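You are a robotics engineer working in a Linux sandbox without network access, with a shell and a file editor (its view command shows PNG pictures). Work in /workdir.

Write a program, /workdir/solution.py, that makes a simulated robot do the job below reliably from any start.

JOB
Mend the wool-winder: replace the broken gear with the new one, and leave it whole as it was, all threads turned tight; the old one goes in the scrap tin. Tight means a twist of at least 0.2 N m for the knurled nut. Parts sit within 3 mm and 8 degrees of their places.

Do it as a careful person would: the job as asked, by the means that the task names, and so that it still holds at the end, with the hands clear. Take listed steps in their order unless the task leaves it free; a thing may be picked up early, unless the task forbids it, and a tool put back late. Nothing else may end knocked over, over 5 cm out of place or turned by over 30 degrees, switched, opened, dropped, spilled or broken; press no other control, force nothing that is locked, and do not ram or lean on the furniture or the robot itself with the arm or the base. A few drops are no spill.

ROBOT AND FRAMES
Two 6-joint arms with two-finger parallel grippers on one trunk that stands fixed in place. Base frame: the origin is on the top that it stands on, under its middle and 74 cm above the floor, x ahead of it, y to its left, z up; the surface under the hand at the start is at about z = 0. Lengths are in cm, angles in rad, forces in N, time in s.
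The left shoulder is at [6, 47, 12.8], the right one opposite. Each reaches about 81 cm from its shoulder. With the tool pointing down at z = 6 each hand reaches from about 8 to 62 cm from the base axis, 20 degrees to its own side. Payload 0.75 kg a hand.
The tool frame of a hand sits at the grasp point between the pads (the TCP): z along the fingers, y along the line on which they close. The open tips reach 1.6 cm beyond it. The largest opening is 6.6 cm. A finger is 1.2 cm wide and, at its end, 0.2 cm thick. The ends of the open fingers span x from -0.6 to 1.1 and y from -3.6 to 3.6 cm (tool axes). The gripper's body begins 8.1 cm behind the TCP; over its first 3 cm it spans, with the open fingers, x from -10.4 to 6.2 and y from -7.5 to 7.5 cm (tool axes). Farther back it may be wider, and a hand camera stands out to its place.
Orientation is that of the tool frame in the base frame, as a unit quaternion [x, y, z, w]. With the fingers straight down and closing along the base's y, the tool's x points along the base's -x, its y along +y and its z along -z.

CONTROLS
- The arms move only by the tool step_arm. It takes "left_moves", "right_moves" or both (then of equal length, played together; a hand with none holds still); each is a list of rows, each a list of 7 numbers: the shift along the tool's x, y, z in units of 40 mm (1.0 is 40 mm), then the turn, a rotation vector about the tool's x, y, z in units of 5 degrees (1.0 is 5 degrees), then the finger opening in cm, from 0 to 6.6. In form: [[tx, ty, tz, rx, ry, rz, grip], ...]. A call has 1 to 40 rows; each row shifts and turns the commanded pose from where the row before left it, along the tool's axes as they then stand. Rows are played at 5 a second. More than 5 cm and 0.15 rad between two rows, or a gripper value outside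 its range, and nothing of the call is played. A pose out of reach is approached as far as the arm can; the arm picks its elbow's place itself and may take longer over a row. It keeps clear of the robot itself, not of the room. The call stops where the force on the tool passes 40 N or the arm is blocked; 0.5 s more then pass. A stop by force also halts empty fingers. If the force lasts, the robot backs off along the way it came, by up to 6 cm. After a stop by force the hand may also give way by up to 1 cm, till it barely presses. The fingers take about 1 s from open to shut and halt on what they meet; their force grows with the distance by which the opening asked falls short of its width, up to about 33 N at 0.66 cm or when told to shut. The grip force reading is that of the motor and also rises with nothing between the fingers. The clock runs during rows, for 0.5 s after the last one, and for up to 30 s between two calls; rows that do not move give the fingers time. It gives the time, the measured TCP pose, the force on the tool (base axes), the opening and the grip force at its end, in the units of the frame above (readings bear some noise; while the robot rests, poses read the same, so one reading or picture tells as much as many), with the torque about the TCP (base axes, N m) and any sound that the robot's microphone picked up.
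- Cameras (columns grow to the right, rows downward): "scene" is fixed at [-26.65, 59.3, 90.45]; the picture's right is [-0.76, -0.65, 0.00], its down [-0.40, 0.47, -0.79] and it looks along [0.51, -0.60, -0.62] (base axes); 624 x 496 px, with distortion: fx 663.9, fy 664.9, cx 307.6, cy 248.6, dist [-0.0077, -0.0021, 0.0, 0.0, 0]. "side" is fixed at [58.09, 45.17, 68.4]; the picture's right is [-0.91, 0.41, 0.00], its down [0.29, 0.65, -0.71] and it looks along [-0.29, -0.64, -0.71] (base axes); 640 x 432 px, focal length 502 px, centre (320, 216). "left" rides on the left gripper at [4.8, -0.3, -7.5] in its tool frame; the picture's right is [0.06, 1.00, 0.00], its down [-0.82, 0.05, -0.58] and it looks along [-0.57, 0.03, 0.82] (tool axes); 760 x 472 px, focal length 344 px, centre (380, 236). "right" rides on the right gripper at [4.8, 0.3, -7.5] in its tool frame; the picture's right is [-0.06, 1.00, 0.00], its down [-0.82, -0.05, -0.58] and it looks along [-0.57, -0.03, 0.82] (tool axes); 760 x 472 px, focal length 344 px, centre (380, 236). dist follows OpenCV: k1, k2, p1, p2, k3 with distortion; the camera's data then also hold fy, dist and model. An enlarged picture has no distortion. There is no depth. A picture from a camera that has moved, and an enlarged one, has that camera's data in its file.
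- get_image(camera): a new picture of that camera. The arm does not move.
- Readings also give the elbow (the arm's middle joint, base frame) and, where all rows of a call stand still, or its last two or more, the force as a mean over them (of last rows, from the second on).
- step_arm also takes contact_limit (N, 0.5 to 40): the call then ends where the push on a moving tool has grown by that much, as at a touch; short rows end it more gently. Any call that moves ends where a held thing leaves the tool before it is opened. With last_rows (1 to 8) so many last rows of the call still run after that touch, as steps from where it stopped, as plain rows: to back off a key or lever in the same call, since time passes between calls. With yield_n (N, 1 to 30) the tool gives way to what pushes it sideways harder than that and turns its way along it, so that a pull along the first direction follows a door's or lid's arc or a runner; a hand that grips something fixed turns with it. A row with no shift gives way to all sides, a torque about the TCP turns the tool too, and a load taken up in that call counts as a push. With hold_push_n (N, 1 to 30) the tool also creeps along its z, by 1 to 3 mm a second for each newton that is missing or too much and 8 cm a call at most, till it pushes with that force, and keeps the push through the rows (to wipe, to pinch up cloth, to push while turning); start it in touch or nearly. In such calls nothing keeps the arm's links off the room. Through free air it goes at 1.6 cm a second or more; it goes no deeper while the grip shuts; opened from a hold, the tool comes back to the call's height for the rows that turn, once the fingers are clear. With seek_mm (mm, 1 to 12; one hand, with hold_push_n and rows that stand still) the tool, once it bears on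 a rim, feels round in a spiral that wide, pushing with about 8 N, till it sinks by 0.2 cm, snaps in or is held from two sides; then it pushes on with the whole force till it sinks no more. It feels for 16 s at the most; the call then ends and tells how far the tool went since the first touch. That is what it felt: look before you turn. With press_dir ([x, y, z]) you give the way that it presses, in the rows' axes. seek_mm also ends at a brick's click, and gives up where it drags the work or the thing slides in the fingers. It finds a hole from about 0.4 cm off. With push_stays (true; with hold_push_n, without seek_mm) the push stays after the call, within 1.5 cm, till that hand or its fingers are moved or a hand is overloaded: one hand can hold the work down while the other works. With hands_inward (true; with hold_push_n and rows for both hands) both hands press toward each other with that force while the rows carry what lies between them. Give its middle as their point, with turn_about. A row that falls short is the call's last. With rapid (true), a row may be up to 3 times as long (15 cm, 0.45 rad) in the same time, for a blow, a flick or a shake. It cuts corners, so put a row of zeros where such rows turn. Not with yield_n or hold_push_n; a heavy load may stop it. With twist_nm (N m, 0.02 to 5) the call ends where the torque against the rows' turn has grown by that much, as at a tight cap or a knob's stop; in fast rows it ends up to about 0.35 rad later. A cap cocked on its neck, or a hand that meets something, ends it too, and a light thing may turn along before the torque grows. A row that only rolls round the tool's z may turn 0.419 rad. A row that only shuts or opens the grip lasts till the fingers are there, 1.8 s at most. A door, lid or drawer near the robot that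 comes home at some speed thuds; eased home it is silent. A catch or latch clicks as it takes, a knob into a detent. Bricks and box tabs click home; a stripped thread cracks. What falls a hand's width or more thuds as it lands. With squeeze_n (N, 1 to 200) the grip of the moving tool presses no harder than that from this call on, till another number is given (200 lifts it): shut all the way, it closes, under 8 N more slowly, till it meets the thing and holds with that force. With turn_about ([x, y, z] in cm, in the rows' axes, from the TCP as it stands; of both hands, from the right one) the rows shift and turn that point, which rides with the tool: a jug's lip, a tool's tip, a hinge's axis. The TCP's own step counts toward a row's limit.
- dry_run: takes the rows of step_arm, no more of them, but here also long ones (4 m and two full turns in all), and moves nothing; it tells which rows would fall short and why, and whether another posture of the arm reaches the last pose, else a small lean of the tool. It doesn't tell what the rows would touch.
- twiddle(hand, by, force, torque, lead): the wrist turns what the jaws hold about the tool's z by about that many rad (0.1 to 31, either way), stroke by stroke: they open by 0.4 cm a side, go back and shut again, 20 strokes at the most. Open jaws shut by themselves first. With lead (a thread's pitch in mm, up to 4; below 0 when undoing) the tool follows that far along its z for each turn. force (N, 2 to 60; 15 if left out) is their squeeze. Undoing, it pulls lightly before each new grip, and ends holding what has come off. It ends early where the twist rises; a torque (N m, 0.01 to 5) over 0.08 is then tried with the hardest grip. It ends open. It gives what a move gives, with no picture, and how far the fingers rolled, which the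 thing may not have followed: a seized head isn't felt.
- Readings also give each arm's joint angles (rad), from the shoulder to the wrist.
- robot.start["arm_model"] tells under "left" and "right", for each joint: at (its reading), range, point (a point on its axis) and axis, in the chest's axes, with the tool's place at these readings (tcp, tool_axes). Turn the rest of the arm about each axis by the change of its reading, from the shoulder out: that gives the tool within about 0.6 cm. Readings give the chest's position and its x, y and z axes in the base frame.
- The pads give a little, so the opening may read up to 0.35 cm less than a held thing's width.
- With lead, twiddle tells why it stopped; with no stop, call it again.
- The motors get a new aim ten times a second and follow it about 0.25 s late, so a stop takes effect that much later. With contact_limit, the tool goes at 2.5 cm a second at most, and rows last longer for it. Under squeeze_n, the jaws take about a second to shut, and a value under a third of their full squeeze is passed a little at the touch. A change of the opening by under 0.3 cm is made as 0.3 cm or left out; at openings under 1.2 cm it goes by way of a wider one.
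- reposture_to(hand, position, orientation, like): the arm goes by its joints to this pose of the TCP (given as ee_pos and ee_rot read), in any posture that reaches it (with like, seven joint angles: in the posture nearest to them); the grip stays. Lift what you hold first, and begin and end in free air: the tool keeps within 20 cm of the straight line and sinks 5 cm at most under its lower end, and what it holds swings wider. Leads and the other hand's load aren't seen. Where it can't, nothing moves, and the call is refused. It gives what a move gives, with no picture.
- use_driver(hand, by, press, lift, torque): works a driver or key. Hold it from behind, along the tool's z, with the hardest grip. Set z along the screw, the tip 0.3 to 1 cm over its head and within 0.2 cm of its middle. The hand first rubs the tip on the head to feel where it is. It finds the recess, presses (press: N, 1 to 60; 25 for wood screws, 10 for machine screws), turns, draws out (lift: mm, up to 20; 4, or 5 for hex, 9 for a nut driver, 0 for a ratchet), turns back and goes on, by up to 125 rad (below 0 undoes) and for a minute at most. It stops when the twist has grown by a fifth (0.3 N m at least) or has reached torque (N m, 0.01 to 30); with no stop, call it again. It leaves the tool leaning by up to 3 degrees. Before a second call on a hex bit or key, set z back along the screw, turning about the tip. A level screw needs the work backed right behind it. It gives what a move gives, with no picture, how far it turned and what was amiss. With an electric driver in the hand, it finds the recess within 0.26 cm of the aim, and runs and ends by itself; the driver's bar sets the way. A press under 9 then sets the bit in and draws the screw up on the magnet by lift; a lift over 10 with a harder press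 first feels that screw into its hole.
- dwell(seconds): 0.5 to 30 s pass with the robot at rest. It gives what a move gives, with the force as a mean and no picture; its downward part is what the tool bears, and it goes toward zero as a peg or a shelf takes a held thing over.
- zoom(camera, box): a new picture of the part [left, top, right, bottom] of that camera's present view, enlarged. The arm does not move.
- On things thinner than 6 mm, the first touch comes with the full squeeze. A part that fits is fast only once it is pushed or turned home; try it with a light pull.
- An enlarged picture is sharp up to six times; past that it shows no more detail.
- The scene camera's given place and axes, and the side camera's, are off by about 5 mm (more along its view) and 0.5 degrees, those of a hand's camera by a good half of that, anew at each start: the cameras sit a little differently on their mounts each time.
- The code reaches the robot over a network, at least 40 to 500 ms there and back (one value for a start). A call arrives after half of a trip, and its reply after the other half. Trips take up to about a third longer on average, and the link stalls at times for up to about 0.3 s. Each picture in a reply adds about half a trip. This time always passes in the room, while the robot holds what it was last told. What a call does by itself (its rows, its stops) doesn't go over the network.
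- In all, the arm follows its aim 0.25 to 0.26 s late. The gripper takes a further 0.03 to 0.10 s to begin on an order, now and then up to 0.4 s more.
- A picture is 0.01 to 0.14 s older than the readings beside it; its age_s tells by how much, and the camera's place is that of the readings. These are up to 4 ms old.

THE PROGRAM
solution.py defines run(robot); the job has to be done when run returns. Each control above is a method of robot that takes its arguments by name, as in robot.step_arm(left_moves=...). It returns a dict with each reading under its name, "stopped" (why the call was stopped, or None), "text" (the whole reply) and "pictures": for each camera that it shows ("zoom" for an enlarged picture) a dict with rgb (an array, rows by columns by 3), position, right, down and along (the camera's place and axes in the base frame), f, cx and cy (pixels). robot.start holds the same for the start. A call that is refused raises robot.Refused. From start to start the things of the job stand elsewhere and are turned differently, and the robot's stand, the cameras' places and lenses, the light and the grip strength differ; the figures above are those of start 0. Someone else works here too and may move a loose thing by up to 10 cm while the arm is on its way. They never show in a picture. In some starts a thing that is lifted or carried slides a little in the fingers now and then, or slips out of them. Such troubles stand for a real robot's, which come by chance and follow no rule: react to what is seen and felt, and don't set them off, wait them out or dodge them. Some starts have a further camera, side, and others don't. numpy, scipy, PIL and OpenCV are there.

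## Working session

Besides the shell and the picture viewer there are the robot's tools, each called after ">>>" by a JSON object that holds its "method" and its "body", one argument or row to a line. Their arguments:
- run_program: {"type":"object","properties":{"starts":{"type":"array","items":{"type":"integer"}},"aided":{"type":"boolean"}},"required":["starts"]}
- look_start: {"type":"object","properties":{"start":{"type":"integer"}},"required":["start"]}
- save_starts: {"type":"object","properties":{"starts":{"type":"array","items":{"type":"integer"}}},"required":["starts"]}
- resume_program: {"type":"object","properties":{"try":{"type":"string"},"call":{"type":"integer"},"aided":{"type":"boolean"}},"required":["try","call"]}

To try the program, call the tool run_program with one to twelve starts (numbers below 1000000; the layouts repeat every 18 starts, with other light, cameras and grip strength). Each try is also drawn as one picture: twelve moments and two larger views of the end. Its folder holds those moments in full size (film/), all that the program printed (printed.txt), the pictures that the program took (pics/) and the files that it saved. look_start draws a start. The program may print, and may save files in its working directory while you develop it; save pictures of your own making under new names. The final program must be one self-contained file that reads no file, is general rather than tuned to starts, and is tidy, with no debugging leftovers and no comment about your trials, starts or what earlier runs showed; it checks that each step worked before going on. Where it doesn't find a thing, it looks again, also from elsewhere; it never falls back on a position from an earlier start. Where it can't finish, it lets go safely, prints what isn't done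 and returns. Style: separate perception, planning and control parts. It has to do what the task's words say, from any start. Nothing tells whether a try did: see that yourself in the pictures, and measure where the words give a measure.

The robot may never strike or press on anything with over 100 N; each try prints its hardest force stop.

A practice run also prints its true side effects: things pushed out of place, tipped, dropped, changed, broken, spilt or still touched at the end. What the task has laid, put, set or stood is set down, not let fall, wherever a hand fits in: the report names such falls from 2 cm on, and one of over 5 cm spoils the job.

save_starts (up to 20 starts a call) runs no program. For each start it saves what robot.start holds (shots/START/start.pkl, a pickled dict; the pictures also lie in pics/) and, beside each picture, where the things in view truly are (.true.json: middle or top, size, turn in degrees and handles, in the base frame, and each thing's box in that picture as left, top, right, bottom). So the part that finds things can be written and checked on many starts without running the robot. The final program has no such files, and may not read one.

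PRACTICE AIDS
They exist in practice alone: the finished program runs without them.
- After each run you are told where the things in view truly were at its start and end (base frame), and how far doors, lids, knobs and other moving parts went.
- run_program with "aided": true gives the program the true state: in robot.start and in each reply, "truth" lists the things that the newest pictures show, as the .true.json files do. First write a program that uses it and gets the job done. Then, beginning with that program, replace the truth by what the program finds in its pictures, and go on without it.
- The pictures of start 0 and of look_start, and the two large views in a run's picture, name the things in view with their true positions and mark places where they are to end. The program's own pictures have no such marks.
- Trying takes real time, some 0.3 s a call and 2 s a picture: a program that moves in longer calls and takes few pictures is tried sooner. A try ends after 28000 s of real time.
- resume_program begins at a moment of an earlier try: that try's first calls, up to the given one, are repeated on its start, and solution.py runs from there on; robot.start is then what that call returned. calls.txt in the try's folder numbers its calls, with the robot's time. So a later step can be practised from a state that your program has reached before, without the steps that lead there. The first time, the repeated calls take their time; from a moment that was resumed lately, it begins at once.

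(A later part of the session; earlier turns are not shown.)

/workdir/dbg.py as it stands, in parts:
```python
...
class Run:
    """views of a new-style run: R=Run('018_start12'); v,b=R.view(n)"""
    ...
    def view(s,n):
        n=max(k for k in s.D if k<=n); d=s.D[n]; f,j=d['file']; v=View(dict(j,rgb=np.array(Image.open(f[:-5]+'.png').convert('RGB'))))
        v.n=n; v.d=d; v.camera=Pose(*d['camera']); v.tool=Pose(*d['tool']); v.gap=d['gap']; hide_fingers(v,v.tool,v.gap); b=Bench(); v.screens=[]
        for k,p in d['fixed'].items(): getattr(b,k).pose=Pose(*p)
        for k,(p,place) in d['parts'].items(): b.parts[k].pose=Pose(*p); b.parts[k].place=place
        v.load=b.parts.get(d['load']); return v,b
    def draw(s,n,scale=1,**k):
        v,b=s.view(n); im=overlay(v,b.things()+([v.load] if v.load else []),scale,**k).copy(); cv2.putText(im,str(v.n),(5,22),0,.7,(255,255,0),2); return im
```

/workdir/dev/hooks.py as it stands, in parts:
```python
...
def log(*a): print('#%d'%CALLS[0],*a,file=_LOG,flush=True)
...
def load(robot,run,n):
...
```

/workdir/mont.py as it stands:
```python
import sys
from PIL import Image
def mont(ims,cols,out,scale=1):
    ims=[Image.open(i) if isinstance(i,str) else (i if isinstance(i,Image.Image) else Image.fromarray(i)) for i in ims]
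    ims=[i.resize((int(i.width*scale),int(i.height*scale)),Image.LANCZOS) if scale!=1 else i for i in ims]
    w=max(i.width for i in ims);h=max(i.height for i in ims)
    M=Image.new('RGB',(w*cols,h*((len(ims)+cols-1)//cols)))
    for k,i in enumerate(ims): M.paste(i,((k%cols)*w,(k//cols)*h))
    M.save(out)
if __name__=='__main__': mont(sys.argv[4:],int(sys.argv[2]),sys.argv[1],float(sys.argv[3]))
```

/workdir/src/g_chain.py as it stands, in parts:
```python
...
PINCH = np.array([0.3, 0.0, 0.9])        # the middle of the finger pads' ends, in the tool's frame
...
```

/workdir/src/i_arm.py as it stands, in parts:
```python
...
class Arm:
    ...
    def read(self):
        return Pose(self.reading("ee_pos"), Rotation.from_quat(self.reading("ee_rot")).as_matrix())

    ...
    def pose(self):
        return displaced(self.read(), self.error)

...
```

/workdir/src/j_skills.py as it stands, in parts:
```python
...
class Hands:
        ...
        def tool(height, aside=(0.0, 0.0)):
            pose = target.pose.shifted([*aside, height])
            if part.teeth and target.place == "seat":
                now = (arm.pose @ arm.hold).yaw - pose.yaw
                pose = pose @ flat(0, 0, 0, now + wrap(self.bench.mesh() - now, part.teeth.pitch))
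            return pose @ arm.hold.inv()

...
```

```bash
cd /workdir && sed -n '/STEP ("crank.s nut", .board/,$p' runs/019_start3/log.txt | cut -c1-175 | head -210
```

```text
#196 STEP ("crank's nut", 'board')
#196  take crank's nut from seat left pitch 0 -> board [43.6  13.66  0.9 ]
#196   loosen
#197    travel l [25.16 31.06 10.25] top 10.2 miss [0.36 0.01 0.3 ] t 242.0
#198    fix l [0.94/415] [ 0.03  0.8  -0.02] [0.28 1.4  8.78]  
#198    on_seat crank's nut True [1.00/76] h -0.02 est-true [-0.06 -0.04  0.02] true_in_W [-11.94   0.04   5.6 ] yaw -0/0 tilt 0/0
#200    settle 2 [ 0.03 -0.06  0.12] 0.1deg
#201    fix l [0.94/334] [ 0.02  0.81 -0.02] [0.37 1.39 8.75]  
#201    on_seat crank's nut True [0.99/75] h -0.01 est-true [-0.05 -0.04  0.03] true_in_W [-11.94   0.04   5.6 ] yaw -0/0 tilt 0/0
#203    slide l -1.52 True 2 moved [ 0.02 -0.1  -1.61] stuck 0.00 F [-3.8  2.6  1.4] gap 3.47
#204    grip 0.0 2.46 33.0 [-4.2  3.3  0.9]
#205    roll 2.78 False lag -0.017 twist -0.01 [-1.1  2.7  8.5] 2.46 33.2
#206    grip 3.6 3.63 0.0 [0.2 0.2 2.5]
#207    roll -2.79 False lag 0.008 twist -0.03 [-2.1  1.9  1.2] 3.63 0.0
#208    fix l [0.86/274] [ 0.04  0.8  -0.01] [0.52 1.41 8.98]  
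#208    on_seat crank's nut True [0.93/71] h 0.04 est-true [-0.05 -0.04 -0.02] true_in_W [-11.94   0.04   5.7 ] yaw -0/-45 tilt 0/0
#209    settle 1 [-0.05  0.07 -0.08] 0.7deg
#210    grip 0.0 2.42 33.3 [ 5.6 -1.5 -0.1]
#211    roll 2.79 False lag -0.014 twist 0.02 [ 5.  -1.9 -0.8] 2.42 33.3
#212    grip 3.6 3.63 0.0 [ 2.3  0.5 -3.5]
#213    roll -2.79 False lag 0.007 twist -0.08 [ 3.9 -3.7 -1.6] 3.63 0.0
#214    fix l [0.85/291] [ 0.02  0.79 -0.01] [0.5  1.46 9.02]  
#214    on_seat crank's nut True [0.99/75] h 0.15 est-true [-0.05 -0.04 -0.01] true_in_W [-11.94   0.04   5.8 ] yaw 0/-87 tilt 0/0
#215    settle 1 [-0.04 -0.06 -0.01] 0.7deg
#216    grip 0.0 2.46 33.2 [-2.2  0.   0. ]
#217    roll 2.78 False lag -0.016 twist 0.00 [-4.7  3.   8.4] 2.46 33.0
#218    grip 3.6 3.55 0.0 [-4.   3.   1.1]
#219    roll -2.80 False lag 0.000 twist 0.02 [-0.4  0.9  1.3] 3.55 0.0
#220    fix l [0.84/279] [-0.01  0.8  -0.02] [0.52 1.42 8.92]  
#220    on_seat crank's nut True [1.00/76] h 0.24 est-true [-0.05 -0.04 -0.03] true_in_W [-11.94   0.04   5.9 ] yaw 0/-128 tilt 0/0
#221    settle 1 [ 0.01  0.05 -0.04] 0.4deg
#222    grip 0.0 2.46 33.2 [ 5.  -3.2  0.1]
#223    roll 2.78 False lag -0.022 twist 0.03 [ 4.2 -2.7 -0.8] 2.46 32.9
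#224    grip 3.6 3.55 0.1 [ 1.9 -1.1 -3.2]
#225    roll -2.80 False lag -0.001 twist -0.00 [ 2.6 -3.4 -1.8] 3.55 0.0
#226    fix l [0.88/307] [ 0.03  0.81 -0.03] [0.52 1.5  9.12]  
#226    on_seat crank's nut True [0.97/74] h 0.31 est-true [-0.05 -0.04 -0.05] true_in_W [-11.94   0.04   6.  ] yaw 0/-169 tilt 0/0
#227    settle 1 [-0.01  0.04 -0.04] 0.4deg
#228    grip 0.0 2.46 33.3 [-3.   2.6  1.3]
#229    roll 2.79 False lag -0.014 twist -0.07 [-4.   5.   9.9] 2.46 32.5
#230    grip 3.6 3.67 0.1 [-3.7  3.2  1. ]
#231    roll -2.80 False lag 0.004 twist 0.03 [-2.6  2.4  2.1] 3.67 0.1
#232    fix l [0.81/277] [0.   0.8  0.01] [0.51 1.43 9.06]  
#232    on_seat crank's nut True [0.97/74] h 0.43 est-true [-0.05 -0.04 -0.03] true_in_W [-11.94   0.04   6.1 ] yaw 0/152 tilt 0/0
#233    grip 0.0 2.46 33.4 [-1.1  1.7  0.9]
#234    roll 2.78 False lag -0.019 twist 0.00 [2.8 1.3 5.3] 2.46 33.1
#235    grip 3.6 3.63 0.0 [ 2.3 -0.5  2.8]
#236    roll -2.79 False lag 0.012 twist 0.01 [-0.5  1.4  2. ] 3.63 0.0
#237    fix l [0.84/286] [-0.    0.82 -0.02] [0.45 1.42 8.98]  
#237    on_seat crank's nut True [0.95/72] h 0.52 est-true [-0.05 -0.04 -0.04] true_in_W [-11.94   0.04   6.2 ] yaw 0/110 tilt 0/0
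#239    settle 2 [-0.02  0.06 -0.01] 0.2deg
#240    grip 0.0 2.46 33.1 [-2.7  3.1  2.3]
#241    roll 2.79 False lag -0.013 twist 0.02 [-0.9  1.8  8.2] 2.46 33.3
#242    grip 3.6 3.59 0.0 [-1.8  1.3  1.8]
#243    slide l 1.75 True 1 moved [ 0.05 -0.02  1.77] stuck 0.00 F [-0.6 -0.6 -6.9] gap 3.59
#244    travel l [25.16 31.05 10.18] top 10.7 miss [ 0.17 -0.06  0.41] t 320.2
#245    fix l [0.96/959] [-0.    0.76  0.03] [0.23 1.32 8.93]  
#245    on_seat crank's nut True [0.99/75] h 0.54 est-true [-0.06 -0.05 -0.02] true_in_W [-11.94   0.04   6.2 ] yaw 0/69 tilt 0/0
#246    settle 1 [-0.02 -0.    0.07] 0.3deg
#247    fix l [0.96/905] [0.01 0.74 0.06] [0.15 1.3  8.8 ]  
#247    on_seat crank's nut True [0.95/72] h 0.55 est-true [-0.06 -0.05 -0.01] true_in_W [-11.94   0.04   6.2 ] yaw 0/69 tilt 0/0
#249    slide l -1.60 True 2 moved [-0.09  0.05 -1.59] stuck 0.01 F [ 0.6 -0.2  6. ] gap 4.25
#250    grip 0.0 2.46 33.1 [ 1.7 -1.5  5. ]
#252    slide l 0.45 True 2 moved [-0.11  0.1   0.43] stuck 0.06 F [ 4.4 -4.3 -5.1] gap 2.46
#253    fix l [0.91/618] [0.01 0.78 0.02] [0.23 1.24 8.82]  
#253    on_seat crank's nut False [0.42/23] h 0.77 est-true [ 0.16  0.14 -0.29] true_in_W [-12.16  -0.14   6.7 ] yaw 0/69 tilt 0/0
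#253    TROUBLE in lift_nut the crank's nut is not to be seen on its seat []
#253 RECOVER () {'set_down': False}
#255    grip 3.46 3.43 0.0 [ 1.2  0.2 -0.7]
#257    travel l [24.93 31.22 14.51] top 14.5 miss [-0.04  0.16 -0.28] t 331.2
#257  take crank's nut from seat left pitch 0 -> board [43.6  13.66  0.9 ]
#257   loosen
#258    travel l [25.16 31.06 10.68] top 14.2 miss [ 0.26 -0.06  1.03] t 335.1
#259    fix l [0.96/439] [-0.    0.81 -0.01] [0.37 1.37 8.71]  
#259    on_seat crank's nut True [0.99/75] h 0.69 est-true [-0.06 -0.04  0.13] true_in_W [-11.94   0.04   6.2 ] yaw 0/80 tilt 0/0
#260    settle 1 [-0.    0.01 -0.07] 0.2deg
#261    fix l [0.95/362] [-0.01  0.83  0.04] [0.46 1.4  8.76]  
#261    on_seat crank's nut True [0.99/75] h 0.66 est-true [-0.06 -0.04  0.1 ] true_in_W [-11.94   0.04   6.2 ] yaw 0/80 tilt 0/0
#263    slide l -1.79 True 2 moved [ 0.03 -0.05 -1.8 ] stuck 0.00 F [ 1.1 -0.9  5.5] gap 3.43
#264    grip 0.0 2.46 33.2 [ 1.6 -2.1  7.9]
#265    roll 2.78 False lag -0.016 twist -0.06 [-2.4  0.8  8.4] 2.46 32.5
#266    grip 3.6 3.55 0.1 [ 0.7 -0.8  4.6]
#267    slide l 1.75 True 1 moved [ 0.09 -0.03  1.8 ] stuck 0.00 F [ 0.4 -0.4 -8.3] gap 3.55
#268    travel l [25.16 31.06 10.31] top 10.8 miss [ 0.28 -0.09  0.39] t 351.9
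#269    fix l [0.96/959] [0.03 0.75 0.06] [0.29 1.31 8.93]  
#269    on_seat crank's nut True [1.00/76] h 0.64 est-true [-0.06 -0.05  0.08] true_in_W [-11.94   0.04   6.2 ] yaw 0/47 tilt 0/0
#271    settle 2 [-0.05  0.04  0.07] 0.3deg
#272    fix l [0.96/917] [-0.    0.74  0.06] [0.26 1.28 8.81]  
#272    on_seat crank's nut True [0.97/74] h 0.64 est-true [-0.06 -0.05  0.08] true_in_W [-11.94   0.04   6.2 ] yaw 0/47 tilt 0/0
#274    slide l -1.59 True 2 moved [ 0.04 -0.04 -1.62] stuck 0.00 F [-1.3  1.1  4.4] gap 4.37
#275    grip 0.0 2.5 33.6 [-3.5  3.8  1.7]
#277    slide l 0.45 True 2 moved [-0.09  0.09  0.42] stuck 0.08 F [ 2.9 -2.7 -6.5] gap 2.5
#278    fix l [0.94/636] [-0.03  0.79  0.02] [0.26 1.25 8.81]  
#278    on_seat crank's nut True [0.74/40] h 0.93 est-true [ 0.04 -0.05 -0.13] true_in_W [-12.04   0.05   6.7 ] yaw 0/48 tilt 0/0
#280    slide l 1.34 True 2 moved [ 0.22 -0.21  1.36] stuck 0.00 F [ 0.5 -0.5 -8.5] gap 2.5
#281    load [0.91/48] hold [0.04 0.02 1.75] d [-0.04  0.02 -0.08] gap 2.5
#281  put crank's nut board
#282    travel l [43.55 13.68  4.64] top 11.1 miss [ 0.25 -0.27  1.19] t 367.1
#283    load [0.92/48] hold [0.03 0.01 1.74] d [-0.04  0.01 -0.09] gap 2.5
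#284    settle 1 [0.04 0.13 0.22] 0.7deg
#288    slide l -1.88 False 4 moved [ 0.05 -0.08 -1.01] stuck 0.59 F [ 4.6 -3.4 16.4] gap 2.5
#288   release
#290    grip 3.8 3.78 0.1 [-2.4  2.3  0.6]
#291    slide l 1.75 False 1 moved [-0.01 -0.06  1.03] stuck 0.72 F [-1.   0.8 -5.7] gap 3.78
#292    locate crank's nut True [1.00/76] [43.53 13.35  0.98] est-true [-0.02  0.    0.03] true_in_W [ 7.19 16.84  1.6 ] yaw -94/-47 tilt 1/0
#292 == checkpoint ("crank's nut", 'board') time 375.4 cpu 23
#292 STEP ("guide's nut", 'board')
#292  take guide's nut from seat left pitch 0 -> board [19.74 -6.51  0.93]
#292   loosen
#293    travel l [26.82 11.02  9.83] top 11.7 miss [ 0.4  -0.12 -0.53] t 377.9
#294    fix l [0.97/368] [0.27 1.   0.11] [0.71 0.96 9.02]  
#294    on_seat guide's nut True [1.00/76] h -0.01 est-true [-0.02  0.01  0.04] true_in_W [ 8.13 -0.01  5.6 ] yaw 0/0 tilt 0/0
#298    settle 4 [ 0.01 -0.02  0.14] 0.6deg
#299    fix l [0.96/330] [0.15 1.   0.02] [0.72 1.21 8.83]  
#299    on_seat guide's nut True [0.97/74] h -0.00 est-true [-0.02  0.01  0.05] true_in_W [ 8.13 -0.01  5.6 ] yaw 0/0 tilt 0/0
#300    settle 1 [-0.06  0.   -0.09] 0.4deg
#301    fix l [0.97/339] [0.13 0.97 0.04] [0.7  1.25 8.81]  
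#301    on_seat guide's nut True [0.99/75] h -0.01 est-true [-0.02  0.01  0.04] true_in_W [ 8.13 -0.01  5.6 ] yaw 0/0 tilt 0/0
#303    slide l -1.77 True 2 moved [-0.07  0.18 -1.78] stuck 0.00 F [ 2.  -5.4  1.9] gap 3.47
#304    grip 0.0 2.5 33.5 [ 3.9 -5.6  5.6]
#305    roll 2.78 False lag -0.015 twist -0.08 [ 0.3 -1.8  5.7] 2.46 33.0
#306    grip 3.6 3.67 0.1 [ 0.  -1.4  0.9]
#307    roll -2.79 False lag 0.009 twist 0.05 [ 0.7  0.8 -0.3] 3.67 0.1
#308    fix l [0.97/295] [0.14 0.93 0.04] [0.83 1.43 9.14]  
#308    on_seat guide's nut True [0.96/73] h 0.05 est-true [-0.01  0.01 -0.  ] true_in_W [ 8.13 -0.01  5.7 ] yaw -0/-48 tilt 0/0
#309    settle 1 [ 0.04 -0.02  0.02] 0.3deg
#310    grip 0.0 2.46 32.7 [-2.6  5.8 -0.7]
#311    roll 2.78 False lag -0.021 twist -0.05 [-3.7  8.2 -0.5] 2.46 32.6
#312    grip 3.6 3.63 0.0 [-3.1  6.3 -3. ]
#313    roll -2.79 False lag 0.008 twist -0.02 [-2.9  2.3 -1.1] 3.63 0.0
#314    fix l [0.93/288] [0.15 0.92 0.03] [0.97 1.56 9.13]  
#314    on_seat guide's nut True [1.00/76] h 0.13 est-true [-0.01  0.   -0.02] true_in_W [ 8.13 -0.01  5.8 ] yaw 0/-89 tilt 0/0
#315    settle 1 [ 0.03 -0.01 -0.05] 0.4deg
#316    grip 0.0 2.46 32.8 [-1.5  0.8  0. ]
#317    roll 2.79 False lag -0.008 twist -0.02 [-0.2  0.9  3.7] 2.46 32.9
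#318    grip 3.6 3.59 0.1 [ 1.  -1.8 -0.3]
#319    roll -2.80 False lag 0.004 twist -0.05 [ 0.1 -0.3 -1. ] 3.59 0.0
#320    fix l [0.97/296] [0.23 0.91 0.03] [1.04 1.54 9.23]  
#320    on_seat guide's nut True [1.00/76] h 0.19 est-true [-0.    0.1  -0.06] true_in_W [ 8.12 -0.11  5.9 ] yaw 0/-129 tilt 0/0
#322    settle 2 [-0.03  0.08 -0.1 ] 0.3deg
#323    grip 0.0 2.46 33.1 [ 2.2 -1.   0. ]
#324    roll 2.78 False lag -0.015 twist -0.01 [ 3.2 -3.4  5.5] 2.46 32.6
#325    grip 3.6 3.55 0.0 [ 3.7 -5.2  1.6]
#326    roll -2.80 False lag 0.002 twist -0.00 [ 2.9 -3.7  0.1] 3.55 0.0
#327    fix l [0.91/282] [0.21 0.92 0.03] [1.1  1.57 9.18]  
#327    on_seat guide's nut True [1.00/76] h 0.31 est-true [-0.    0.1  -0.04] true_in_W [ 8.12 -0.11  6.  ] yaw -0/-175 tilt 0/0
#329    settle 2 [ 0.05 -0.02 -0.05] 0.4deg
#330    grip 0.0 2.5 33.7 [-0.5  3.6  1.2]
#331    roll 2.78 False lag -0.017 twist -0.10 [-0.9  2.5  4.3] 2.5 33.1
#332    grip 3.6 3.59 0.0 [-1.2  1.8 -0.1]
#333    roll -2.79 False lag 0.005 twist 0.03 [ 0.6 -0.9 -0.8] 3.59 0.0
#334    fix l [0.94/288] [0.2  0.9  0.05] [1.12 1.62 9.04]  
#334    on_seat guide's nut True [0.97/74] h 0.39 est-true [-0.01  0.1  -0.06] true_in_W [ 8.12 -0.11  6.1 ] yaw 0/143 tilt 0/0
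#335    settle 1 [-0.01 -0.05 -0.05] 0.7deg
#336    grip 0.0 2.5 33.0 [ 3.  -4.8  0.9]
#337    roll 2.78 False lag -0.020 twist -0.05 [ 2.4 -5.9  5.5] 2.5 32.6
#338    grip 3.6 3.59 0.1 [-0.5  2.1 -1.6]
#339    roll -2.80 False lag 0.003 twist -0.03 [ 2.3 -5.1 -0.3] 3.59 0.1
#340    fix l [0.94/291] [0.21 0.91 0.01] [1.14 1.62 9.38]  
#340    on_seat guide's nut True [0.93/71] h 0.46 est-true [-0.    0.1  -0.09] true_in_W [ 8.12 -0.11  6.2 ] yaw 0/102 tilt 0/0
#341    grip 0.0 2.46 33.0 [ 1.2 -3.  -0.6]
#342    roll 2.78 False lag -0.021 twist -0.05 [ 1.8 -3.9  3. ] 2.46 33.1
#343    grip 3.6 3.59 0.1 [ 2.6 -6.1  0.3]
#344    roll -2.80 False lag 0.004 twist -0.03 [-0.6  0.2 -2.2] 3.59 0.1
#345    fix l [0.96/300] [0.21 0.93 0.01] [1.05 1.49 9.1 ]  
#345    on_seat guide's nut True [0.88/67] h 0.49 est-true [-0.01  0.01 -0.06] true_in_W [ 8.13 -0.01  6.2 ] yaw 0/64 tilt 0/0
#346    settle 1 [-0.05 -0.06 -0.01] 0.6deg
#347    grip 0.0 2.46 33.5 [ 3.  -4.  -0.3]
#348    roll 2.78 False lag -0.020 twist -0.06 [-0.9  1.1  1.2] 2.46 33.2
#349    grip 3.6 3.63 0.0 [-0.1  1.1 -0.2]
#350    slide l 1.75 True 1 moved [ 0.01 -0.12  1.73] stuck 0.02 F [-0.3  0.2 -7. ] gap 3.63
#351    travel l [26.82 11.01 10.15] top 10.6 miss [-0.01 -0.09 -0.16] t 469.0
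#352    fix l [0.97/302] [0.21 0.85 0.04] [0.41 1.31 9.06]  
#352    on_seat guide's nut True [1.00/76] h 0.53 est-true [-0.01  0.11 -0.02] true_in_W [ 8.12 -0.11  6.2 ] yaw 0/24 tilt 0/0
#353    settle 1 [0.05 0.01 0.02] 0.6deg
#354    fix l [0.99/302] [0.22 0.84 0.04] [0.35 1.4  8.88]  
#354    on_seat guide's nut True [1.00/76] h 0.55 est-true [-0.01  0.11 -0.  ] true_in_W [ 8.12 -0.11  6.2 ] yaw -0/24 tilt 0/0
#356    slide l -1.62 True 2 moved [-0.04  0.09 -1.74] stuck 0.02 F [ 2.4 -4.4  3.7] gap 4.33
#357    grip 0.0 2.46 32.9 [ 5.  -8.4  8.4]
#359    slide l 0.45 True 2 moved [-0.11  0.09  0.36] stuck 0.09 F [ 0.5 -1.5 -6. ] gap 2.46
#360    fix l [0.90/226] [0.22 0.84 0.04] [0.27 1.54 8.88]  
#360    on_seat guide's nut True [0.87/46] h 0.81 est-true [ 0.09  0.09 -0.14] true_in_W [ 8.02 -0.1   6.6 ] yaw -0/24 tilt 0/0
#363    slide l 1.39 True 3 moved [-0.17  0.26  1.4 ] stuck 0.07 F [-0.4  1.2 -7. ] gap 2.46
#364    load [0.96/50] hold [-0.1   0.    1.63] d [-0.03  0.   -0.1 ] gap 2.46
#364  put guide's nut board
#365    travel l [19.73 -6.4   4.56] top 9.9 miss [-0.02  0.33  0.25] t 481.1
#366    load [1.00/52] hold [-0.09  0.    1.61] d [-0.01  0.   -0.12] gap 2.46
#369    settle 3 [ 0.14 -0.19  0.02] 0.5deg
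#372    slide l -2.08 False 3 moved [ 0.09  0.15 -1.3 ] stuck 0.60 F [-1.9  7.3 15.3] gap 2.46
#372   release
#374    grip 3.8 3.74 0.0 [ 2.  -4.4  1.4]
#375    slide l 1.75 False 1 moved [-0.22  0.35  1.05] stuck 0.70 F [  4.2 -17.8  -1.2] gap 3.74
#376    locate guide's nut True [0.97/74] [19.72 -6.17  0.9 ] est-true [ 0.    0.07 -0.04] true_in_W [24.65 -8.58  1.6 ] yaw -5/19 tilt 0/0
#376 == checkpoint ("guide's nut", 'board') time 490.6 cpu 25
#376 STEP ('bridge', 'board')
#376  take bridge from seat left pitch 0 -> board [31.7  -0.42  0.91]
#377    travel l [26.19 18.7   8.32] top 11.1 miss [ 0.12 -0.21  0.62] t 495.9
#378    fix l [0.95/488] [0.16 0.79 0.04] [0.34 1.38 8.93]  
#378    on_seat bridge True [1.00/272] h 0.01 est-true [-0.    0.01  0.01] true_in_W [ 0.1  -0.01  4.6 ] yaw 0/0 tilt 0/0
#379    settle 1 [-0.05 -0.06 -0.14] 0.2deg
#380    fix l [0.95/486] [0.12 0.78 0.07] [0.42 1.41 8.82]  
#380    on_seat bridge True [1.00/276] h -0.00 est-true [-0.  0. -0.] true_in_W [ 0.1  -0.01  4.6 ] yaw 0/0 tilt 0/0
#382    slide l -1.47 True 2 moved [-0.16  0.02 -1.47] stuck 0.00 F [-2.   3.3  2.6] gap 4.95
#383    grip 0.0 3.12 33.0 [-1.1  3.1  2.4]
#389    slide l 4.33 True 6 moved [-0.08  0.04  4.36] stuck 0.00 F [-0.7  1.6 -7.4] gap 3.12
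#390    load [0.94/259] hold [0.36 0.01 1.68] d [ 0.14  0.01 -0.02] gap 3.12
#390  put bridge board
#391    travel l [32.07 -0.42  4.6 ] top 11.8 miss [-0.05 -0.2   1.11] t 510.7
#392    load [0.99/273] hold [0.35 0.01 1.69] d [ 0.13  0.01 -0.01] gap 3.12
#394    settle 2 [ 0.06 -0.03  0.23] 0.4deg
```

```bash
cd /workdir && sed -n '/^#394 /,$p' runs/019_start3/log.txt | cut -c1-185 | head -70; echo; sed -n '/STEP (.turntable., .board/,/STEP (.crank., /p' runs/019_start9/log.txt | cut -c1-175 | head -70
```

```text
#394    settle 2 [ 0.06 -0.03  0.23] 0.4deg
#397    slide l -1.87 False 3 moved [ 0.08 -0.1  -1.03] stuck 0.51 F [-2.2  5.   9.3] gap 3.12
#397   release
#399    grip 4.45 4.41 0.0 [-5.1 11.4 -2.3]
#400    slide l 1.40 False 1 moved [-0.21  0.29  0.78] stuck 0.62 F [ 0.1  0.9 -6.5] gap 4.41
#401    locate bridge True [1.00/297] [31.62 -0.39  0.84] est-true [ 0.07 -0.05 -0.05] true_in_W [19.81  3.89  1.3 ] yaw 86/85 tilt 0/0
#401 == checkpoint ('bridge', 'board') time 519.8 cpu 28
#401 STEP ('broken gear', 'tin')
#401  take broken gear from seat left pitch 0 -> tin [41.53 24.15  1.3 ]
#402    travel l [26.09 19.86  7.41] top 9.0 miss [ 0.19 -0.21  0.48] t 523.9
#403    fix l [0.89/439] [0.1  0.76 0.04] [0.43 1.33 8.93]  
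#403    on_seat broken gear True [0.83/64] h 0.06 est-true [ 0.03 -0.1   0.06] true_in_W [-1.1  0.1  3.3] yaw -11/11 tilt 0/0
#404    settle 1 [-0.11 -0.02 -0.16] 0.8deg
#405    fix l [0.90/412] [0.11 0.82 0.05] [0.43 1.43 9.  ]  
#405    on_seat broken gear True [0.87/67] h 0.07 est-true [ 0.03 -0.1   0.07] true_in_W [-1.1  0.1  3.3] yaw -11/11 tilt 0/0
#407    settle 2 [ 0.02  0.01 -0.05] 0.6deg
#408    fix l [0.89/401] [0.12 0.8  0.02] [0.42 1.45 8.98]  
#408    on_seat broken gear True [0.86/66] h 0.07 est-true [ 0.03 -0.1   0.07] true_in_W [-1.1  0.1  3.3] yaw -11/11 tilt 0/0
#410    slide l -1.62 True 2 moved [-0.09  0.11 -1.7 ] stuck 0.00 F [ 2.3 -3.7  1.2] gap 6.59
#411    grip 0.0 4.76 18.7 [ 5.  -2.8  0.5]
#418    slide l 5.91 True 7 moved [ 0.11 -0.19  6.04] stuck 0.00 F [-1.3  0.8 -6. ] gap 4.76
#419    load [0.85/69] hold [ 0.03 -0.23  1.67] d [-0.21 -0.23 -0.05] gap 4.76
#419  put broken gear tin
#420    travel l [41.72 24.3   6.17] top 11.4 miss [-0.11 -0.32  0.86] t 540.7
#421    load [0.86/69] hold [ 0.03 -0.24  1.66] d [-0.21 -0.24 -0.06] gap 4.76
#421    locate tin False [0.47/64 0.23/62 0.24/66 0.24/65 0.24/64 0.14/34] [41.53 24.15  0.9 ] est-true [-0.5  0.2  0. ] true_in_W [-3.26 15.54  2.3 ] yaw -4/-4 tilt 0/0
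#421    TROUBLE in line_up a thing is not where it was []
#421 RECOVER () {'set_down': False}
#426    slide l 2.00 True 4 moved [-0.94  0.15  2.03] stuck 0.22 F [-0.7  0.6 -6.7] gap 4.76
#426   hunt
#427    travel l [40.48 24.83 13.  ] top 13.0 miss [-0.05 -0.4  -0.85] t 547.8
#428    load [0.89/72] hold [ 0.03 -0.23  1.67] d [-0.2  -0.23 -0.04] gap 4.76
#428    locate tin True [0.66/104 0.40/70 0.29/51 0.41/72 0.40/70 0.52/97] [41.33 23.9   0.94] est-true [-0.27 -0.01  0.04] true_in_W [-3.26 15.54  2.3 ] yaw -5/-4 tilt 0/0
#428  put broken gear tin
#429    travel l [41.52 24.05  6.21] top 12.1 miss [ 0.25 -0.54  1.24] t 550.8
#430    load [0.90/73] hold [ 0.03 -0.23  1.66] d [-0.21 -0.23 -0.05] gap 4.76
#430    locate tin True [0.57/55 0.34/62 0.31/58 0.31/58 0.33/61 0.23/61] [41.38 23.84  0.85] est-true [-0.21  0.03 -0.05] true_in_W [-3.26 15.54  2.3 ] yaw -4/-4 tilt 0/0
#433    settle 3 [ 0.09 -0.02  0.12] 0.8deg
#434    load [0.90/72] hold [ 0.03 -0.24  1.66] d [-0.2  -0.24 -0.06] gap 4.76
#434    locate tin False [0.45/84 0.39/98 0.39/98 0.39/99 0.39/98 0.47/106] [41.38 23.84  0.85] est-true [-0.21  0.03 -0.05] true_in_W [-3.26 15.54  2.3 ] yaw -4/-4 tilt 0/0
#434    TROUBLE in line_up a thing is not where it was []
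#434 RECOVER () {'set_down': True}
#434 Traceback (most recent call last):
  File "solution.py", line 1967, in drive
    step=job.steps[0]; log('STEP',step); job.do_next_step(); save(job,str(step)); count-=1
                                         ~~~~~~~~~~~~~~~~^^
  File "solution.py", line 1832, in do_next_step
    self.insist(self.bring, self.bench.parts[name], goal)
    ~~~~~~~~~~~^^^^^^^^^^^^^^^^^^^^^^^^^^^^^^^^^^^^^^^^^^
  File "solution.py", line 1754, in insist
    self.recover(set_down=attempt % 2 == 0)
    ~~~~~~~~~~~~^^^^^^^^^^^^^^^^^^^^^^^^^^^
  File "solution.py", line 1961, in rec
    if seen[0]>patience: raise KeyboardInterrupt
                         ^^^^^^^^^^^^^^^^^^^^^^^
KeyboardInterrupt


#79 STEP ('turntable', 'board')
#79  take turntable from seat left pitch 11 -> board [27.88 19.26  0.85]
#80    travel r [ 30. -40.  23.] top 23.0 miss [0.36 0.27 0.35] t 117.8
#81    travel l [30.42 -5.35 12.93] top 23.3 miss [0.14 0.18 0.92] t 125.2
#82    fix l [0.92/687] [ 0.28 -0.56  0.48] [-2.61  1.37  1.82]  
#82    on_seat turntable True [1.00/57] h 0.06 est-true [ 0.03 -0.02  0.06] true_in_W [3.16 0.02 8.7 ] yaw -0/0 tilt 0/0
#84    settle 2 [-0.01 -0.01 -0.16] 0.2deg
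#85    fix l [0.92/663] [ 0.27 -0.58  0.5 ] [-2.67  1.34  1.83]  
#85    on_seat turntable True [1.00/51] h 0.08 est-true [ 0.03 -0.02  0.08] true_in_W [3.16 0.02 8.7 ] yaw -0/0 tilt 0/0
#86    slide l -3.17 False 1 moved [ 0.   -0.01 -0.47] stuck 0.53 F [ 1.2 -3.4  4.5] gap 3.81
#86    TROUBLE in reach_for the fingers do not get round the turntable []
#86 RECOVER () {'set_down': False}
#88    travel l [30.26 -4.15 19.29] top 19.3 miss [-0.02 -0.18 -1.21] t 132.3
#88  take turntable from seat left pitch 11 -> board [27.88 19.26  0.85]
#89    travel l [30.42 -5.35 14.12] top 18.1 miss [0.21 0.02 1.24] t 142.5
#90    fix l [0.93/721] [ 0.28 -0.52  0.51] [-2.69  1.3   1.76]  
#90    on_seat turntable True [1.00/63] h 0.09 est-true [ 0.03 -0.02  0.09] true_in_W [3.16 0.02 8.7 ] yaw -0/0 tilt 0/0
#92    settle 2 [ 0.03 -0.03  0.18] 0.5deg
#93    fix l [0.93/655] [ 0.27 -0.58  0.53] [-2.68  1.27  1.85]  
#93    on_seat turntable True [1.00/51] h 0.10 est-true [ 0.03 -0.02  0.1 ] true_in_W [3.16 0.02 8.7 ] yaw -0/0 tilt 0/0
#97    slide l -2.84 True 4 moved [ 0.02  0.11 -3.15] stuck 0.00 F [ 3.8 -8.9  2.6] gap 3.81
#98    grip 0.0 2.04 32.6 [ 4.4 -9.3  4.1]
#98   pull_off
#99    travel r [ 33.26 -18.14  12.65] top 23.4 miss [ 0.24 -0.13  1.35] t 154.5
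#100    fix r [0.87/409] [ 0.68 -0.21  0.11] [ 0.72 -0.9  -1.5 ]  
#101    settle 1 [-0.04 -0.06 -0.17] 0.3deg
#102    fix r [0.95/459] [ 0.69 -0.24  0.12] [ 0.35 -0.71 -1.65]  
#103    fix r [0.96/464] [ 0.69 -0.24  0.13] [ 0.3  -0.64 -1.66]  
#104    settle 1 [ 0.01 -0.01 -0.06] 0.1deg
#105    fix r [0.98/435] [ 0.69 -0.27  0.12] [ 0.16 -0.67 -1.72]  
#108    slide r -2.50 False 3 moved [0.32 0.5  0.  ] stuck 1.50 F [-0.8 -0.1 26.1] gap 0.0
#111    slide l 0.40 True 3 moved [-0.04  0.03  0.3 ] stuck 0.21 F [ -9.3  17.5 -13. ] gap 2.04
#125    !! step_arm {} | stopped in row 1 (left hand): the force on the tool passed its limit at 40 N (the readings are from after the stop); the commanded pose is now the mea
#125    TROUBLE in slide stopped in row 1 (left hand): the force on the tool passed its limit at 40 N (the readings are from after the stop); the commanded pose is now the mea
#125 RECOVER () {'set_down': True}
#127    travel r [ 33.53 -16.85  13.66] top 13.7 miss [0.08 0.36 1.55] t 183.8
#129    grip 3.04 3.06 0.0 [  4.1 -10.    2. ]
#131    travel l [29.72 -2.85 16.7 ] top 16.7 miss [-0.14 -0.12 -1.27] t 188.3
#131  take turntable from seat left pitch 11 -> board [27.88 19.26  0.85]
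#132    travel r [ 30. -40.  23.] top 23.0 miss [-0.04  0.06  1.04] t 199.6
#133    travel l [30.42 -5.35 14.14] top 15.6 miss [-0.04  0.27  1.17] t 201.0
#134    fix l [0.49/381 0.94/736 0.94/736 0.94/733 0.41/367 0.44/328] [ 0.9  -1.99  0.51] [-2.62  1.35  2.78]  
#134    on_seat turntable True [1.00/66] h 0.10 est-true [0.05 0.02 0.1 ] true_in_W [ 3.14 -0.03  8.7 ] yaw 0/1 tilt 0/0
#136    settle 2 [-0.08  0.03 -0.09] 0.3deg
#137    fix l [0.92/669] [ 0.91 -2.06  0.51] [-2.7   1.28  2.95]  
#137    on_seat turntable True [1.00/50] h 0.10 est-true [0.05 0.02 0.1 ] true_in_W [ 3.14 -0.03  8.7 ] yaw 0/1 tilt 0/0
#140    settle 3 [-0.03 -0.01 -0.09] 0.2deg
#141    fix l [0.92/661] [ 0.91 -2.07  0.51] [-2.7   1.28  2.94]  
#141    on_seat turntable True [1.00/51] h 0.10 est-true [0.05 0.02 0.1 ] true_in_W [ 3.14 -0.03  8.7 ] yaw 0/1 tilt 0/0
#145    slide l -3.09 True 4 moved [ 0.01  0.05 -3.3 ] stuck 0.00 F [ 3.5 -7.5  3.4] gap 3.84
#146    grip 0.0 2.1 32.7 [ 1.2 -4.8  2.4]
#146   pull_off
#147    travel r [ 33.26 -18.14  12.65] top 24.1 miss [ 0.22 -0.02  3.07] t 218.8
#148    fix r [0.48/210 0.86/382 0.86/383 0.86/381 0.44/193 0.33/156] [ 1.61 -1.65  0.19] [ 0.59 -0.67 -0.48]  
#152    settle 4 [ 0.08 -0.03 -0.2 ] 0.6deg
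#153    fix r [0.95/438] [ 1.55 -1.7   0.15] [ 0.28 -0.38 -0.64]  
#154    fix r [0.94/440] [ 1.55 -1.7   0.15] [ 0.27 -0.34 -0.64]  
#155    settle 1 [ 0.02 -0.07 -0.11] 0.2deg
#156    fix r [0.95/417] [ 1.45 -1.74  0.18] [ 0.17 -0.52 -0.7 ]  
#160    slide r -2.50 False 4 moved [ 0.27  0.38 -0.46] stuck 1.54 F [ -3.8 -11.5  27.2] gap 0.0
#167    slide l 0.40 True 7 moved [-0.04  0.22  0.32] stuck 0.68 F [ -1.6   3.4 -18.3] gap 2.1
#168    !! step_arm {} | None | heard: pop
#168    slide l 0.40 True 1 moved [-0.01 -0.03  0.85] stuck 0.05 F [-0.7  2.7 -6. ] gap 2.1
#170    travel r [ 33.29 -16.99  12.08] top 12.1 miss [-0.02  0.4   1.52] t 248.3
#173    slide l 0.87 True 3 moved [-0.02  0.08  1.01] stuck 0.16 F [ 3.2 -6.1 -2.8] gap 2.1
#174    load [1.00/60] hold [-0.01  0.02  2.85] d [ 0.1   0.02 -0.21] gap 2.1
#175    travel r [ 30. -40.  23.] top 23.0 miss [-0.04  0.08  1.04] t 254.7
#175  put turntable board
#176    travel l [28.27 18.86  5.65] top 15.7 miss [ 0.04 -0.39  1.25] t 259.8
#177    load [1.00/60] hold [-0.01  0.02  2.84] d [ 0.11  0.02 -0.23] gap 2.1
```

```bash
cd /workdir && cat > q.py <<'E'
exec(open('dbg.py').read())
R=Run('019_start4'); ims=[]
for n in (64,68,74):
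    v,b=R.view(n); ims.append(R.draw(n,3,at=b.holder.pose.p+[0,0,4],half=80,spacing=.3))
R=Run('019_start3')
for n in (253,278,434):
    v,b=R.view(n); ims.append(R.draw(n,2,at=v.tool(PINCH),half=120,spacing=.3))
mont(ims,3,'v/a.png',1)
E
python3 q.py
```

```text
(no output)
```

View /workdir/v/a.png

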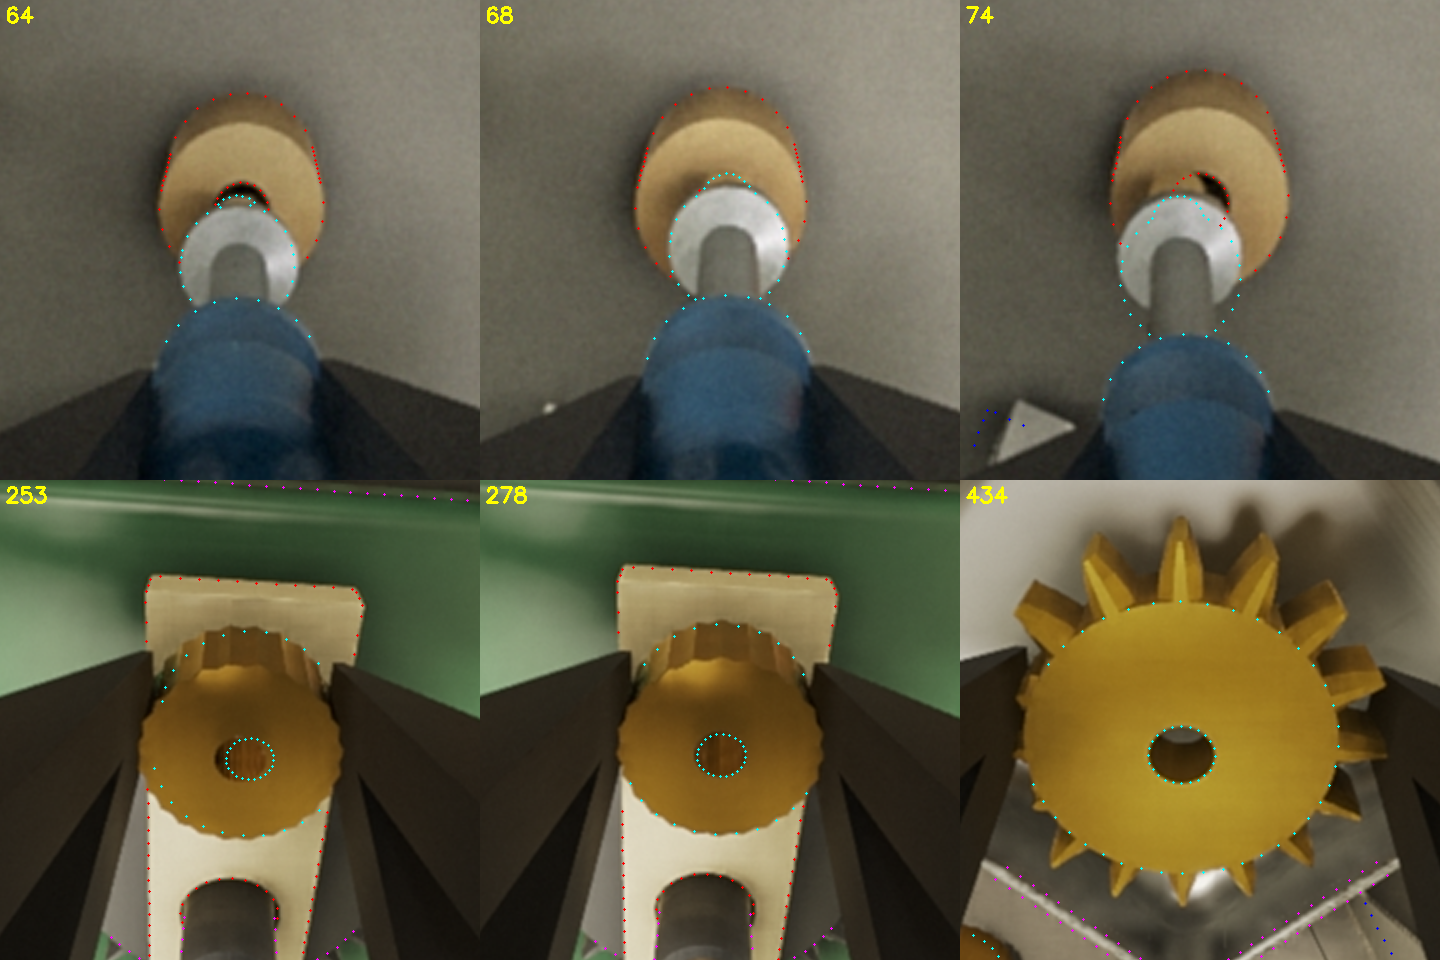

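```bash
cd /workdir && cat > q.py <<'E'
exec(open('dbg.py').read())
for f in sorted(glob.glob('runs/01[4-7]*/log.pkl')):
    D=pickle.load(open(f,'rb')); print(f,{k:len(v) if hasattr(v,'__len__') else v for k,v in D.items()})
m=D['moves'][0]; print(type(m), m if not isinstance(m,dict) else {k:(np.shape(v) if not isinstance(v,tuple) else [np.shape(x) for x in v]) for k,v in m.items()})
E
python3 q.py; sed -n '/STEP (.crank., .board/,$p' runs/019_start9/log.txt | grep -v "fix \|grip 3\|grip 0\|settle\|roll" | cut -c1-175 | head -70
```

```text
runs/014_start10/log.pkl {'log': 149, 'views': 27, 'moves': 114}
runs/014_start12/log.pkl {'log': 145, 'views': 27, 'moves': 110}
runs/014_start4/log.pkl {'log': 144, 'views': 27, 'moves': 109}
runs/015_start12/log.pkl {'log': 86, 'views': 17, 'moves': 62}
runs/016_start12/log.pkl {'log': 26, 'views': 6, 'moves': 16}
runs/017_start12/log.pkl {'log': 242, 'views': 50, 'moves': 147}
<class 'dict'> {'n': (), 'side': (), 'cmd': [(3,), (3, 3)], 'read': [(3,), (3, 3)], 'q': (6,), 'J': (6, 6), 'F': (3,), 'T': (3,), 'opt': (), 'gap': ()}
#186 STEP ('crank', 'board')
#186  take crank from seat left pitch 23 -> board [35.55 22.93  0.84]
#187    travel l [28.46  4.92 12.05] top 14.4 miss [ 0.15 -0.    1.54] t 283.2
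#188    on_seat crank True [0.87/87] h -0.03 est-true [-0.1  -0.08 -0.03] true_in_W [-9.03  0.08  8.5 ] yaw -0/-0 tilt 0/0
#190    on_seat crank True [0.83/86] h -0.05 est-true [-0.1  -0.08 -0.05] true_in_W [-9.03  0.08  8.5 ] yaw -0/-0 tilt 0/0
#195    on_seat crank True [0.84/88] h -0.04 est-true [-0.09 -0.08 -0.04] true_in_W [-9.03  0.08  8.5 ] yaw -0/-0 tilt 0/0
#198    slide l -2.29 True 3 moved [ 0.   -0.06 -2.59] stuck 0.00 F [-2.   4.   2.5] gap 4.29
#199   pull_off
#200    travel r [30.24 -4.37 12.41] top 24.1 miss [ 0.06 -0.11  3.17] t 301.8
#217    slide r -2.50 False 5 moved [ 0.2   0.5  -0.12] stuck 2.38 F [-2.8 -9.  23.1] gap 0.0
#229    !! step_arm {} | None | heard: pop
#229    slide l 0.40 True 12 moved [-0.11  0.2   2.02] stuck 0.00 F [-1.1 -0.2 -7.4] gap 2.49
#231    travel r [30.24 -3.22 11.82] top 11.8 miss [0.22 0.63 1.95] t 338.2
#231    slide l 0.00 True 0 moved [0. 0. 0.] stuck 0.00 F [-0.6  0.6 -6.3] gap 2.49
#232    load [0.80/72] hold [-0.05 -0.02  1.57] d [ 0.02 -0.02 -0.08] gap 2.49
#233    travel r [ 30. -40.  23.] top 23.0 miss [0.11 0.19 1.47] t 344.8
#233  put crank board
#234    travel l [35.69 22.39  4.81] top 11.6 miss [-0.28 -0.26  0.87] t 352.7
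#235    load [0.26/24 0.78/71] hold [0.04 0.   1.6 ] d [-0.  0. -0.] gap 2.46
#239    slide l -2.11 False 2 moved [ 0.01 -0.14 -0.37] stuck 0.59 F [-6.5  6.6 15.4] gap 2.46
#239   release
#243    slide l 2.45 True 2 moved [ 0.09 -0.11  2.6 ] stuck 0.00 F [ 2.9 -3.1 -5. ] gap 3.78
#244    locate crank True [0.77/80 0.78/98 0.34/42 0.41/47 0.35/44 0.37/44] [35.59 22.79  1.52] est-true [-0.01  0.53  0.63] true_in_W [-21.95   9.92   2.7 ] yaw -177/-178 til
#244 == checkpoint ('crank', 'board') time 363.0 cpu 48
#244 STEP ("crank's nut", 'board')
#244  take crank's nut from seat left pitch 0 -> board [36.61 12.88  0.86]
#244   loosen
#245    travel l [27.66  9.1   9.83] top 10.3 miss [-0.01  0.22 -0.03] t 369.1
#246    on_seat crank's nut True [1.00/76] h -0.02 est-true [0.09 0.07 0.03] true_in_W [-12.08  -0.07   5.6 ] yaw -0/0 tilt 0/0
#248    on_seat crank's nut True [1.00/76] h -0.03 est-true [0.09 0.07 0.01] true_in_W [-12.08  -0.07   5.6 ] yaw -0/0 tilt 0/0
#250    slide l -1.72 True 2 moved [ 0.05 -0.03 -1.67] stuck 0.08 F [ 1.7 -4.3  2.4] gap 3.78
#255    on_seat crank's nut True [1.00/76] h 0.03 est-true [ 0.09  0.07 -0.02] true_in_W [-12.08  -0.07   5.7 ] yaw -0/-36 tilt 0/0
#260    on_seat crank's nut True [0.99/75] h 0.10 est-true [ 0.09  0.07 -0.05] true_in_W [-12.08  -0.07   5.8 ] yaw -0/-76 tilt 0/0
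#266    on_seat crank's nut True [1.00/76] h 0.20 est-true [-0.01  0.09 -0.06] true_in_W [-11.99  -0.09   5.9 ] yaw -0/-117 tilt 0/0
#271    on_seat crank's nut True [1.00/76] h 0.29 est-true [ 0.09  0.07 -0.06] true_in_W [-12.08  -0.07   6.  ] yaw -0/-157 tilt 0/0
#276    on_seat crank's nut True [1.00/76] h 0.37 est-true [ 0.09  0.07 -0.08] true_in_W [-12.08  -0.07   6.1 ] yaw -0/164 tilt 0/0
#281    on_seat crank's nut True [0.99/75] h 0.47 est-true [ 0.08 -0.03 -0.08] true_in_W [-12.07   0.02   6.2 ] yaw -0/124 tilt 0/0
#287    on_seat crank's nut True [1.00/76] h 0.50 est-true [ 0.07 -0.02 -0.05] true_in_W [-12.07   0.02   6.2 ] yaw -0/82 tilt 0/0
#291    slide l 1.75 True 1 moved [ 0.06 -0.08  1.97] stuck 0.00 F [ 0.3  0.7 -5.8] gap 3.57
#292    travel l [27.67  9.1  10.15] top 10.8 miss [-0.05 -0.21  0.25] t 461.4
#293    on_seat crank's nut True [1.00/76] h 0.53 est-true [ 0.06 -0.02 -0.02] true_in_W [-12.07   0.02   6.2 ] yaw -0/44 tilt 0/0
#298    on_seat crank's nut True [0.99/75] h 0.55 est-true [ 0.06 -0.02 -0.  ] true_in_W [-12.07   0.02   6.2 ] yaw -0/44 tilt 0/0
#300    slide l -1.68 True 2 moved [-0.07  0.14 -2.  ] stuck 0.00 F [-4.6  8.1 -0.6] gap 4.29
#303    slide l 0.45 True 2 moved [-0.01 -0.02  0.56] stuck 0.00 F [ 2.5 -4.1 -4.8] gap 2.49
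#304    on_seat crank's nut True [0.94/49] h 1.12 est-true [ 0.08  0.07 -0.03] true_in_W [-12.08  -0.07   6.8 ] yaw -0/44 tilt 0/0
#306    slide l 1.15 True 2 moved [-0.04 -0.    1.34] stuck 0.00 F [-1.   1.1 -5.6] gap 2.49
#307    load [0.96/49] hold [-0.06  0.01  1.43] d [ 0.05  0.01 -0.1 ] gap 2.49
#307  put crank's nut board
#308    travel l [36.57 12.91  4.71] top 9.6 miss [-0.   -0.39  1.41] t 478.4
#309    load [1.00/51] hold [-0.06  0.01  1.43] d [ 0.06  0.01 -0.1 ] gap 2.49
#313    slide l -2.04 False 3 moved [-0.    0.01 -0.83] stuck 0.60 F [-2.3  4.1 11.8] gap 2.49
#313   release
#316    slide l 1.75 True 1 moved [ 0.08 -0.1   1.86] stuck 0.00 F [-1.1  0.6 -7. ] gap 3.78
#317    locate crank's nut True [0.91/69] [36.58 12.89  1.03] est-true [ 0.25 -0.07  0.08] true_in_W [-14.3    9.53   1.6 ] yaw 32/76 tilt 0/0
#317 == checkpoint ("crank's nut", 'board') time 487.7 cpu 50
#317 STEP ("guide's nut", 'board')
#317  take guide's nut from seat right pitch 0 -> board [41.65 -9.36  0.9 ]
#317   loosen
#318    travel l [30. 40. 23.] top 23.0 miss [ 0.08 -0.12 -0.31] t 491.8
#319    travel r [ 31.43 -10.65   9.91] top 24.4 miss [0.33 0.2  3.14] t 497.6
#320    on_seat guide's nut True [1.00/76] h -0.00 est-true [0.1  0.04 0.04] true_in_W [ 8.01 -0.04  5.6 ] yaw -0/0 tilt 0/0
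#323    on_seat guide's nut True [0.99/75] h 0.02 est-true [0.1  0.04 0.06] true_in_W [ 8.01 -0.04  5.6 ] yaw -0/0 tilt 0/0
#328    on_seat guide's nut True [1.00/76] h 0.02 est-true [0.1  0.04 0.07] true_in_W [ 8.01 -0.04  5.6 ] yaw -0/0 tilt 0/0
#330    slide r -1.70 True 2 moved [ 0.2  -0.13 -1.89] stuck 0.00 F [-4.5 -8.6 -0.4] gap 3.6
#335    on_seat guide's nut True [0.93/69] h 0.03 est-true [ 0.   -0.08 -0.02] true_in_W [8.1  0.08 5.7 ] yaw 0/-68 tilt 0/0
#342    on_seat guide's nut True [0.71/54] h 0.09 est-true [ 0.02  0.01 -0.07] true_in_W [ 8.09 -0.02  5.8 ] yaw -0/-108 tilt 0/0
#348    on_seat guide's nut True [0.59/45] h 0.14 est-true [ 0.02  0.01 -0.11] true_in_W [ 8.09 -0.02  5.9 ] yaw -0/-149 tilt 0/0
#356    on_seat guide's nut False [0.42/32] h 0.14 est-true [ 0.01 -0.08 -0.21] true_in_W [8.1  0.08 6.  ] yaw -0/170 tilt 0/0
#356    TROUBLE in loosen the guide's nut is not to be seen on its seat []
#356 RECOVER () {'set_down': False}
```

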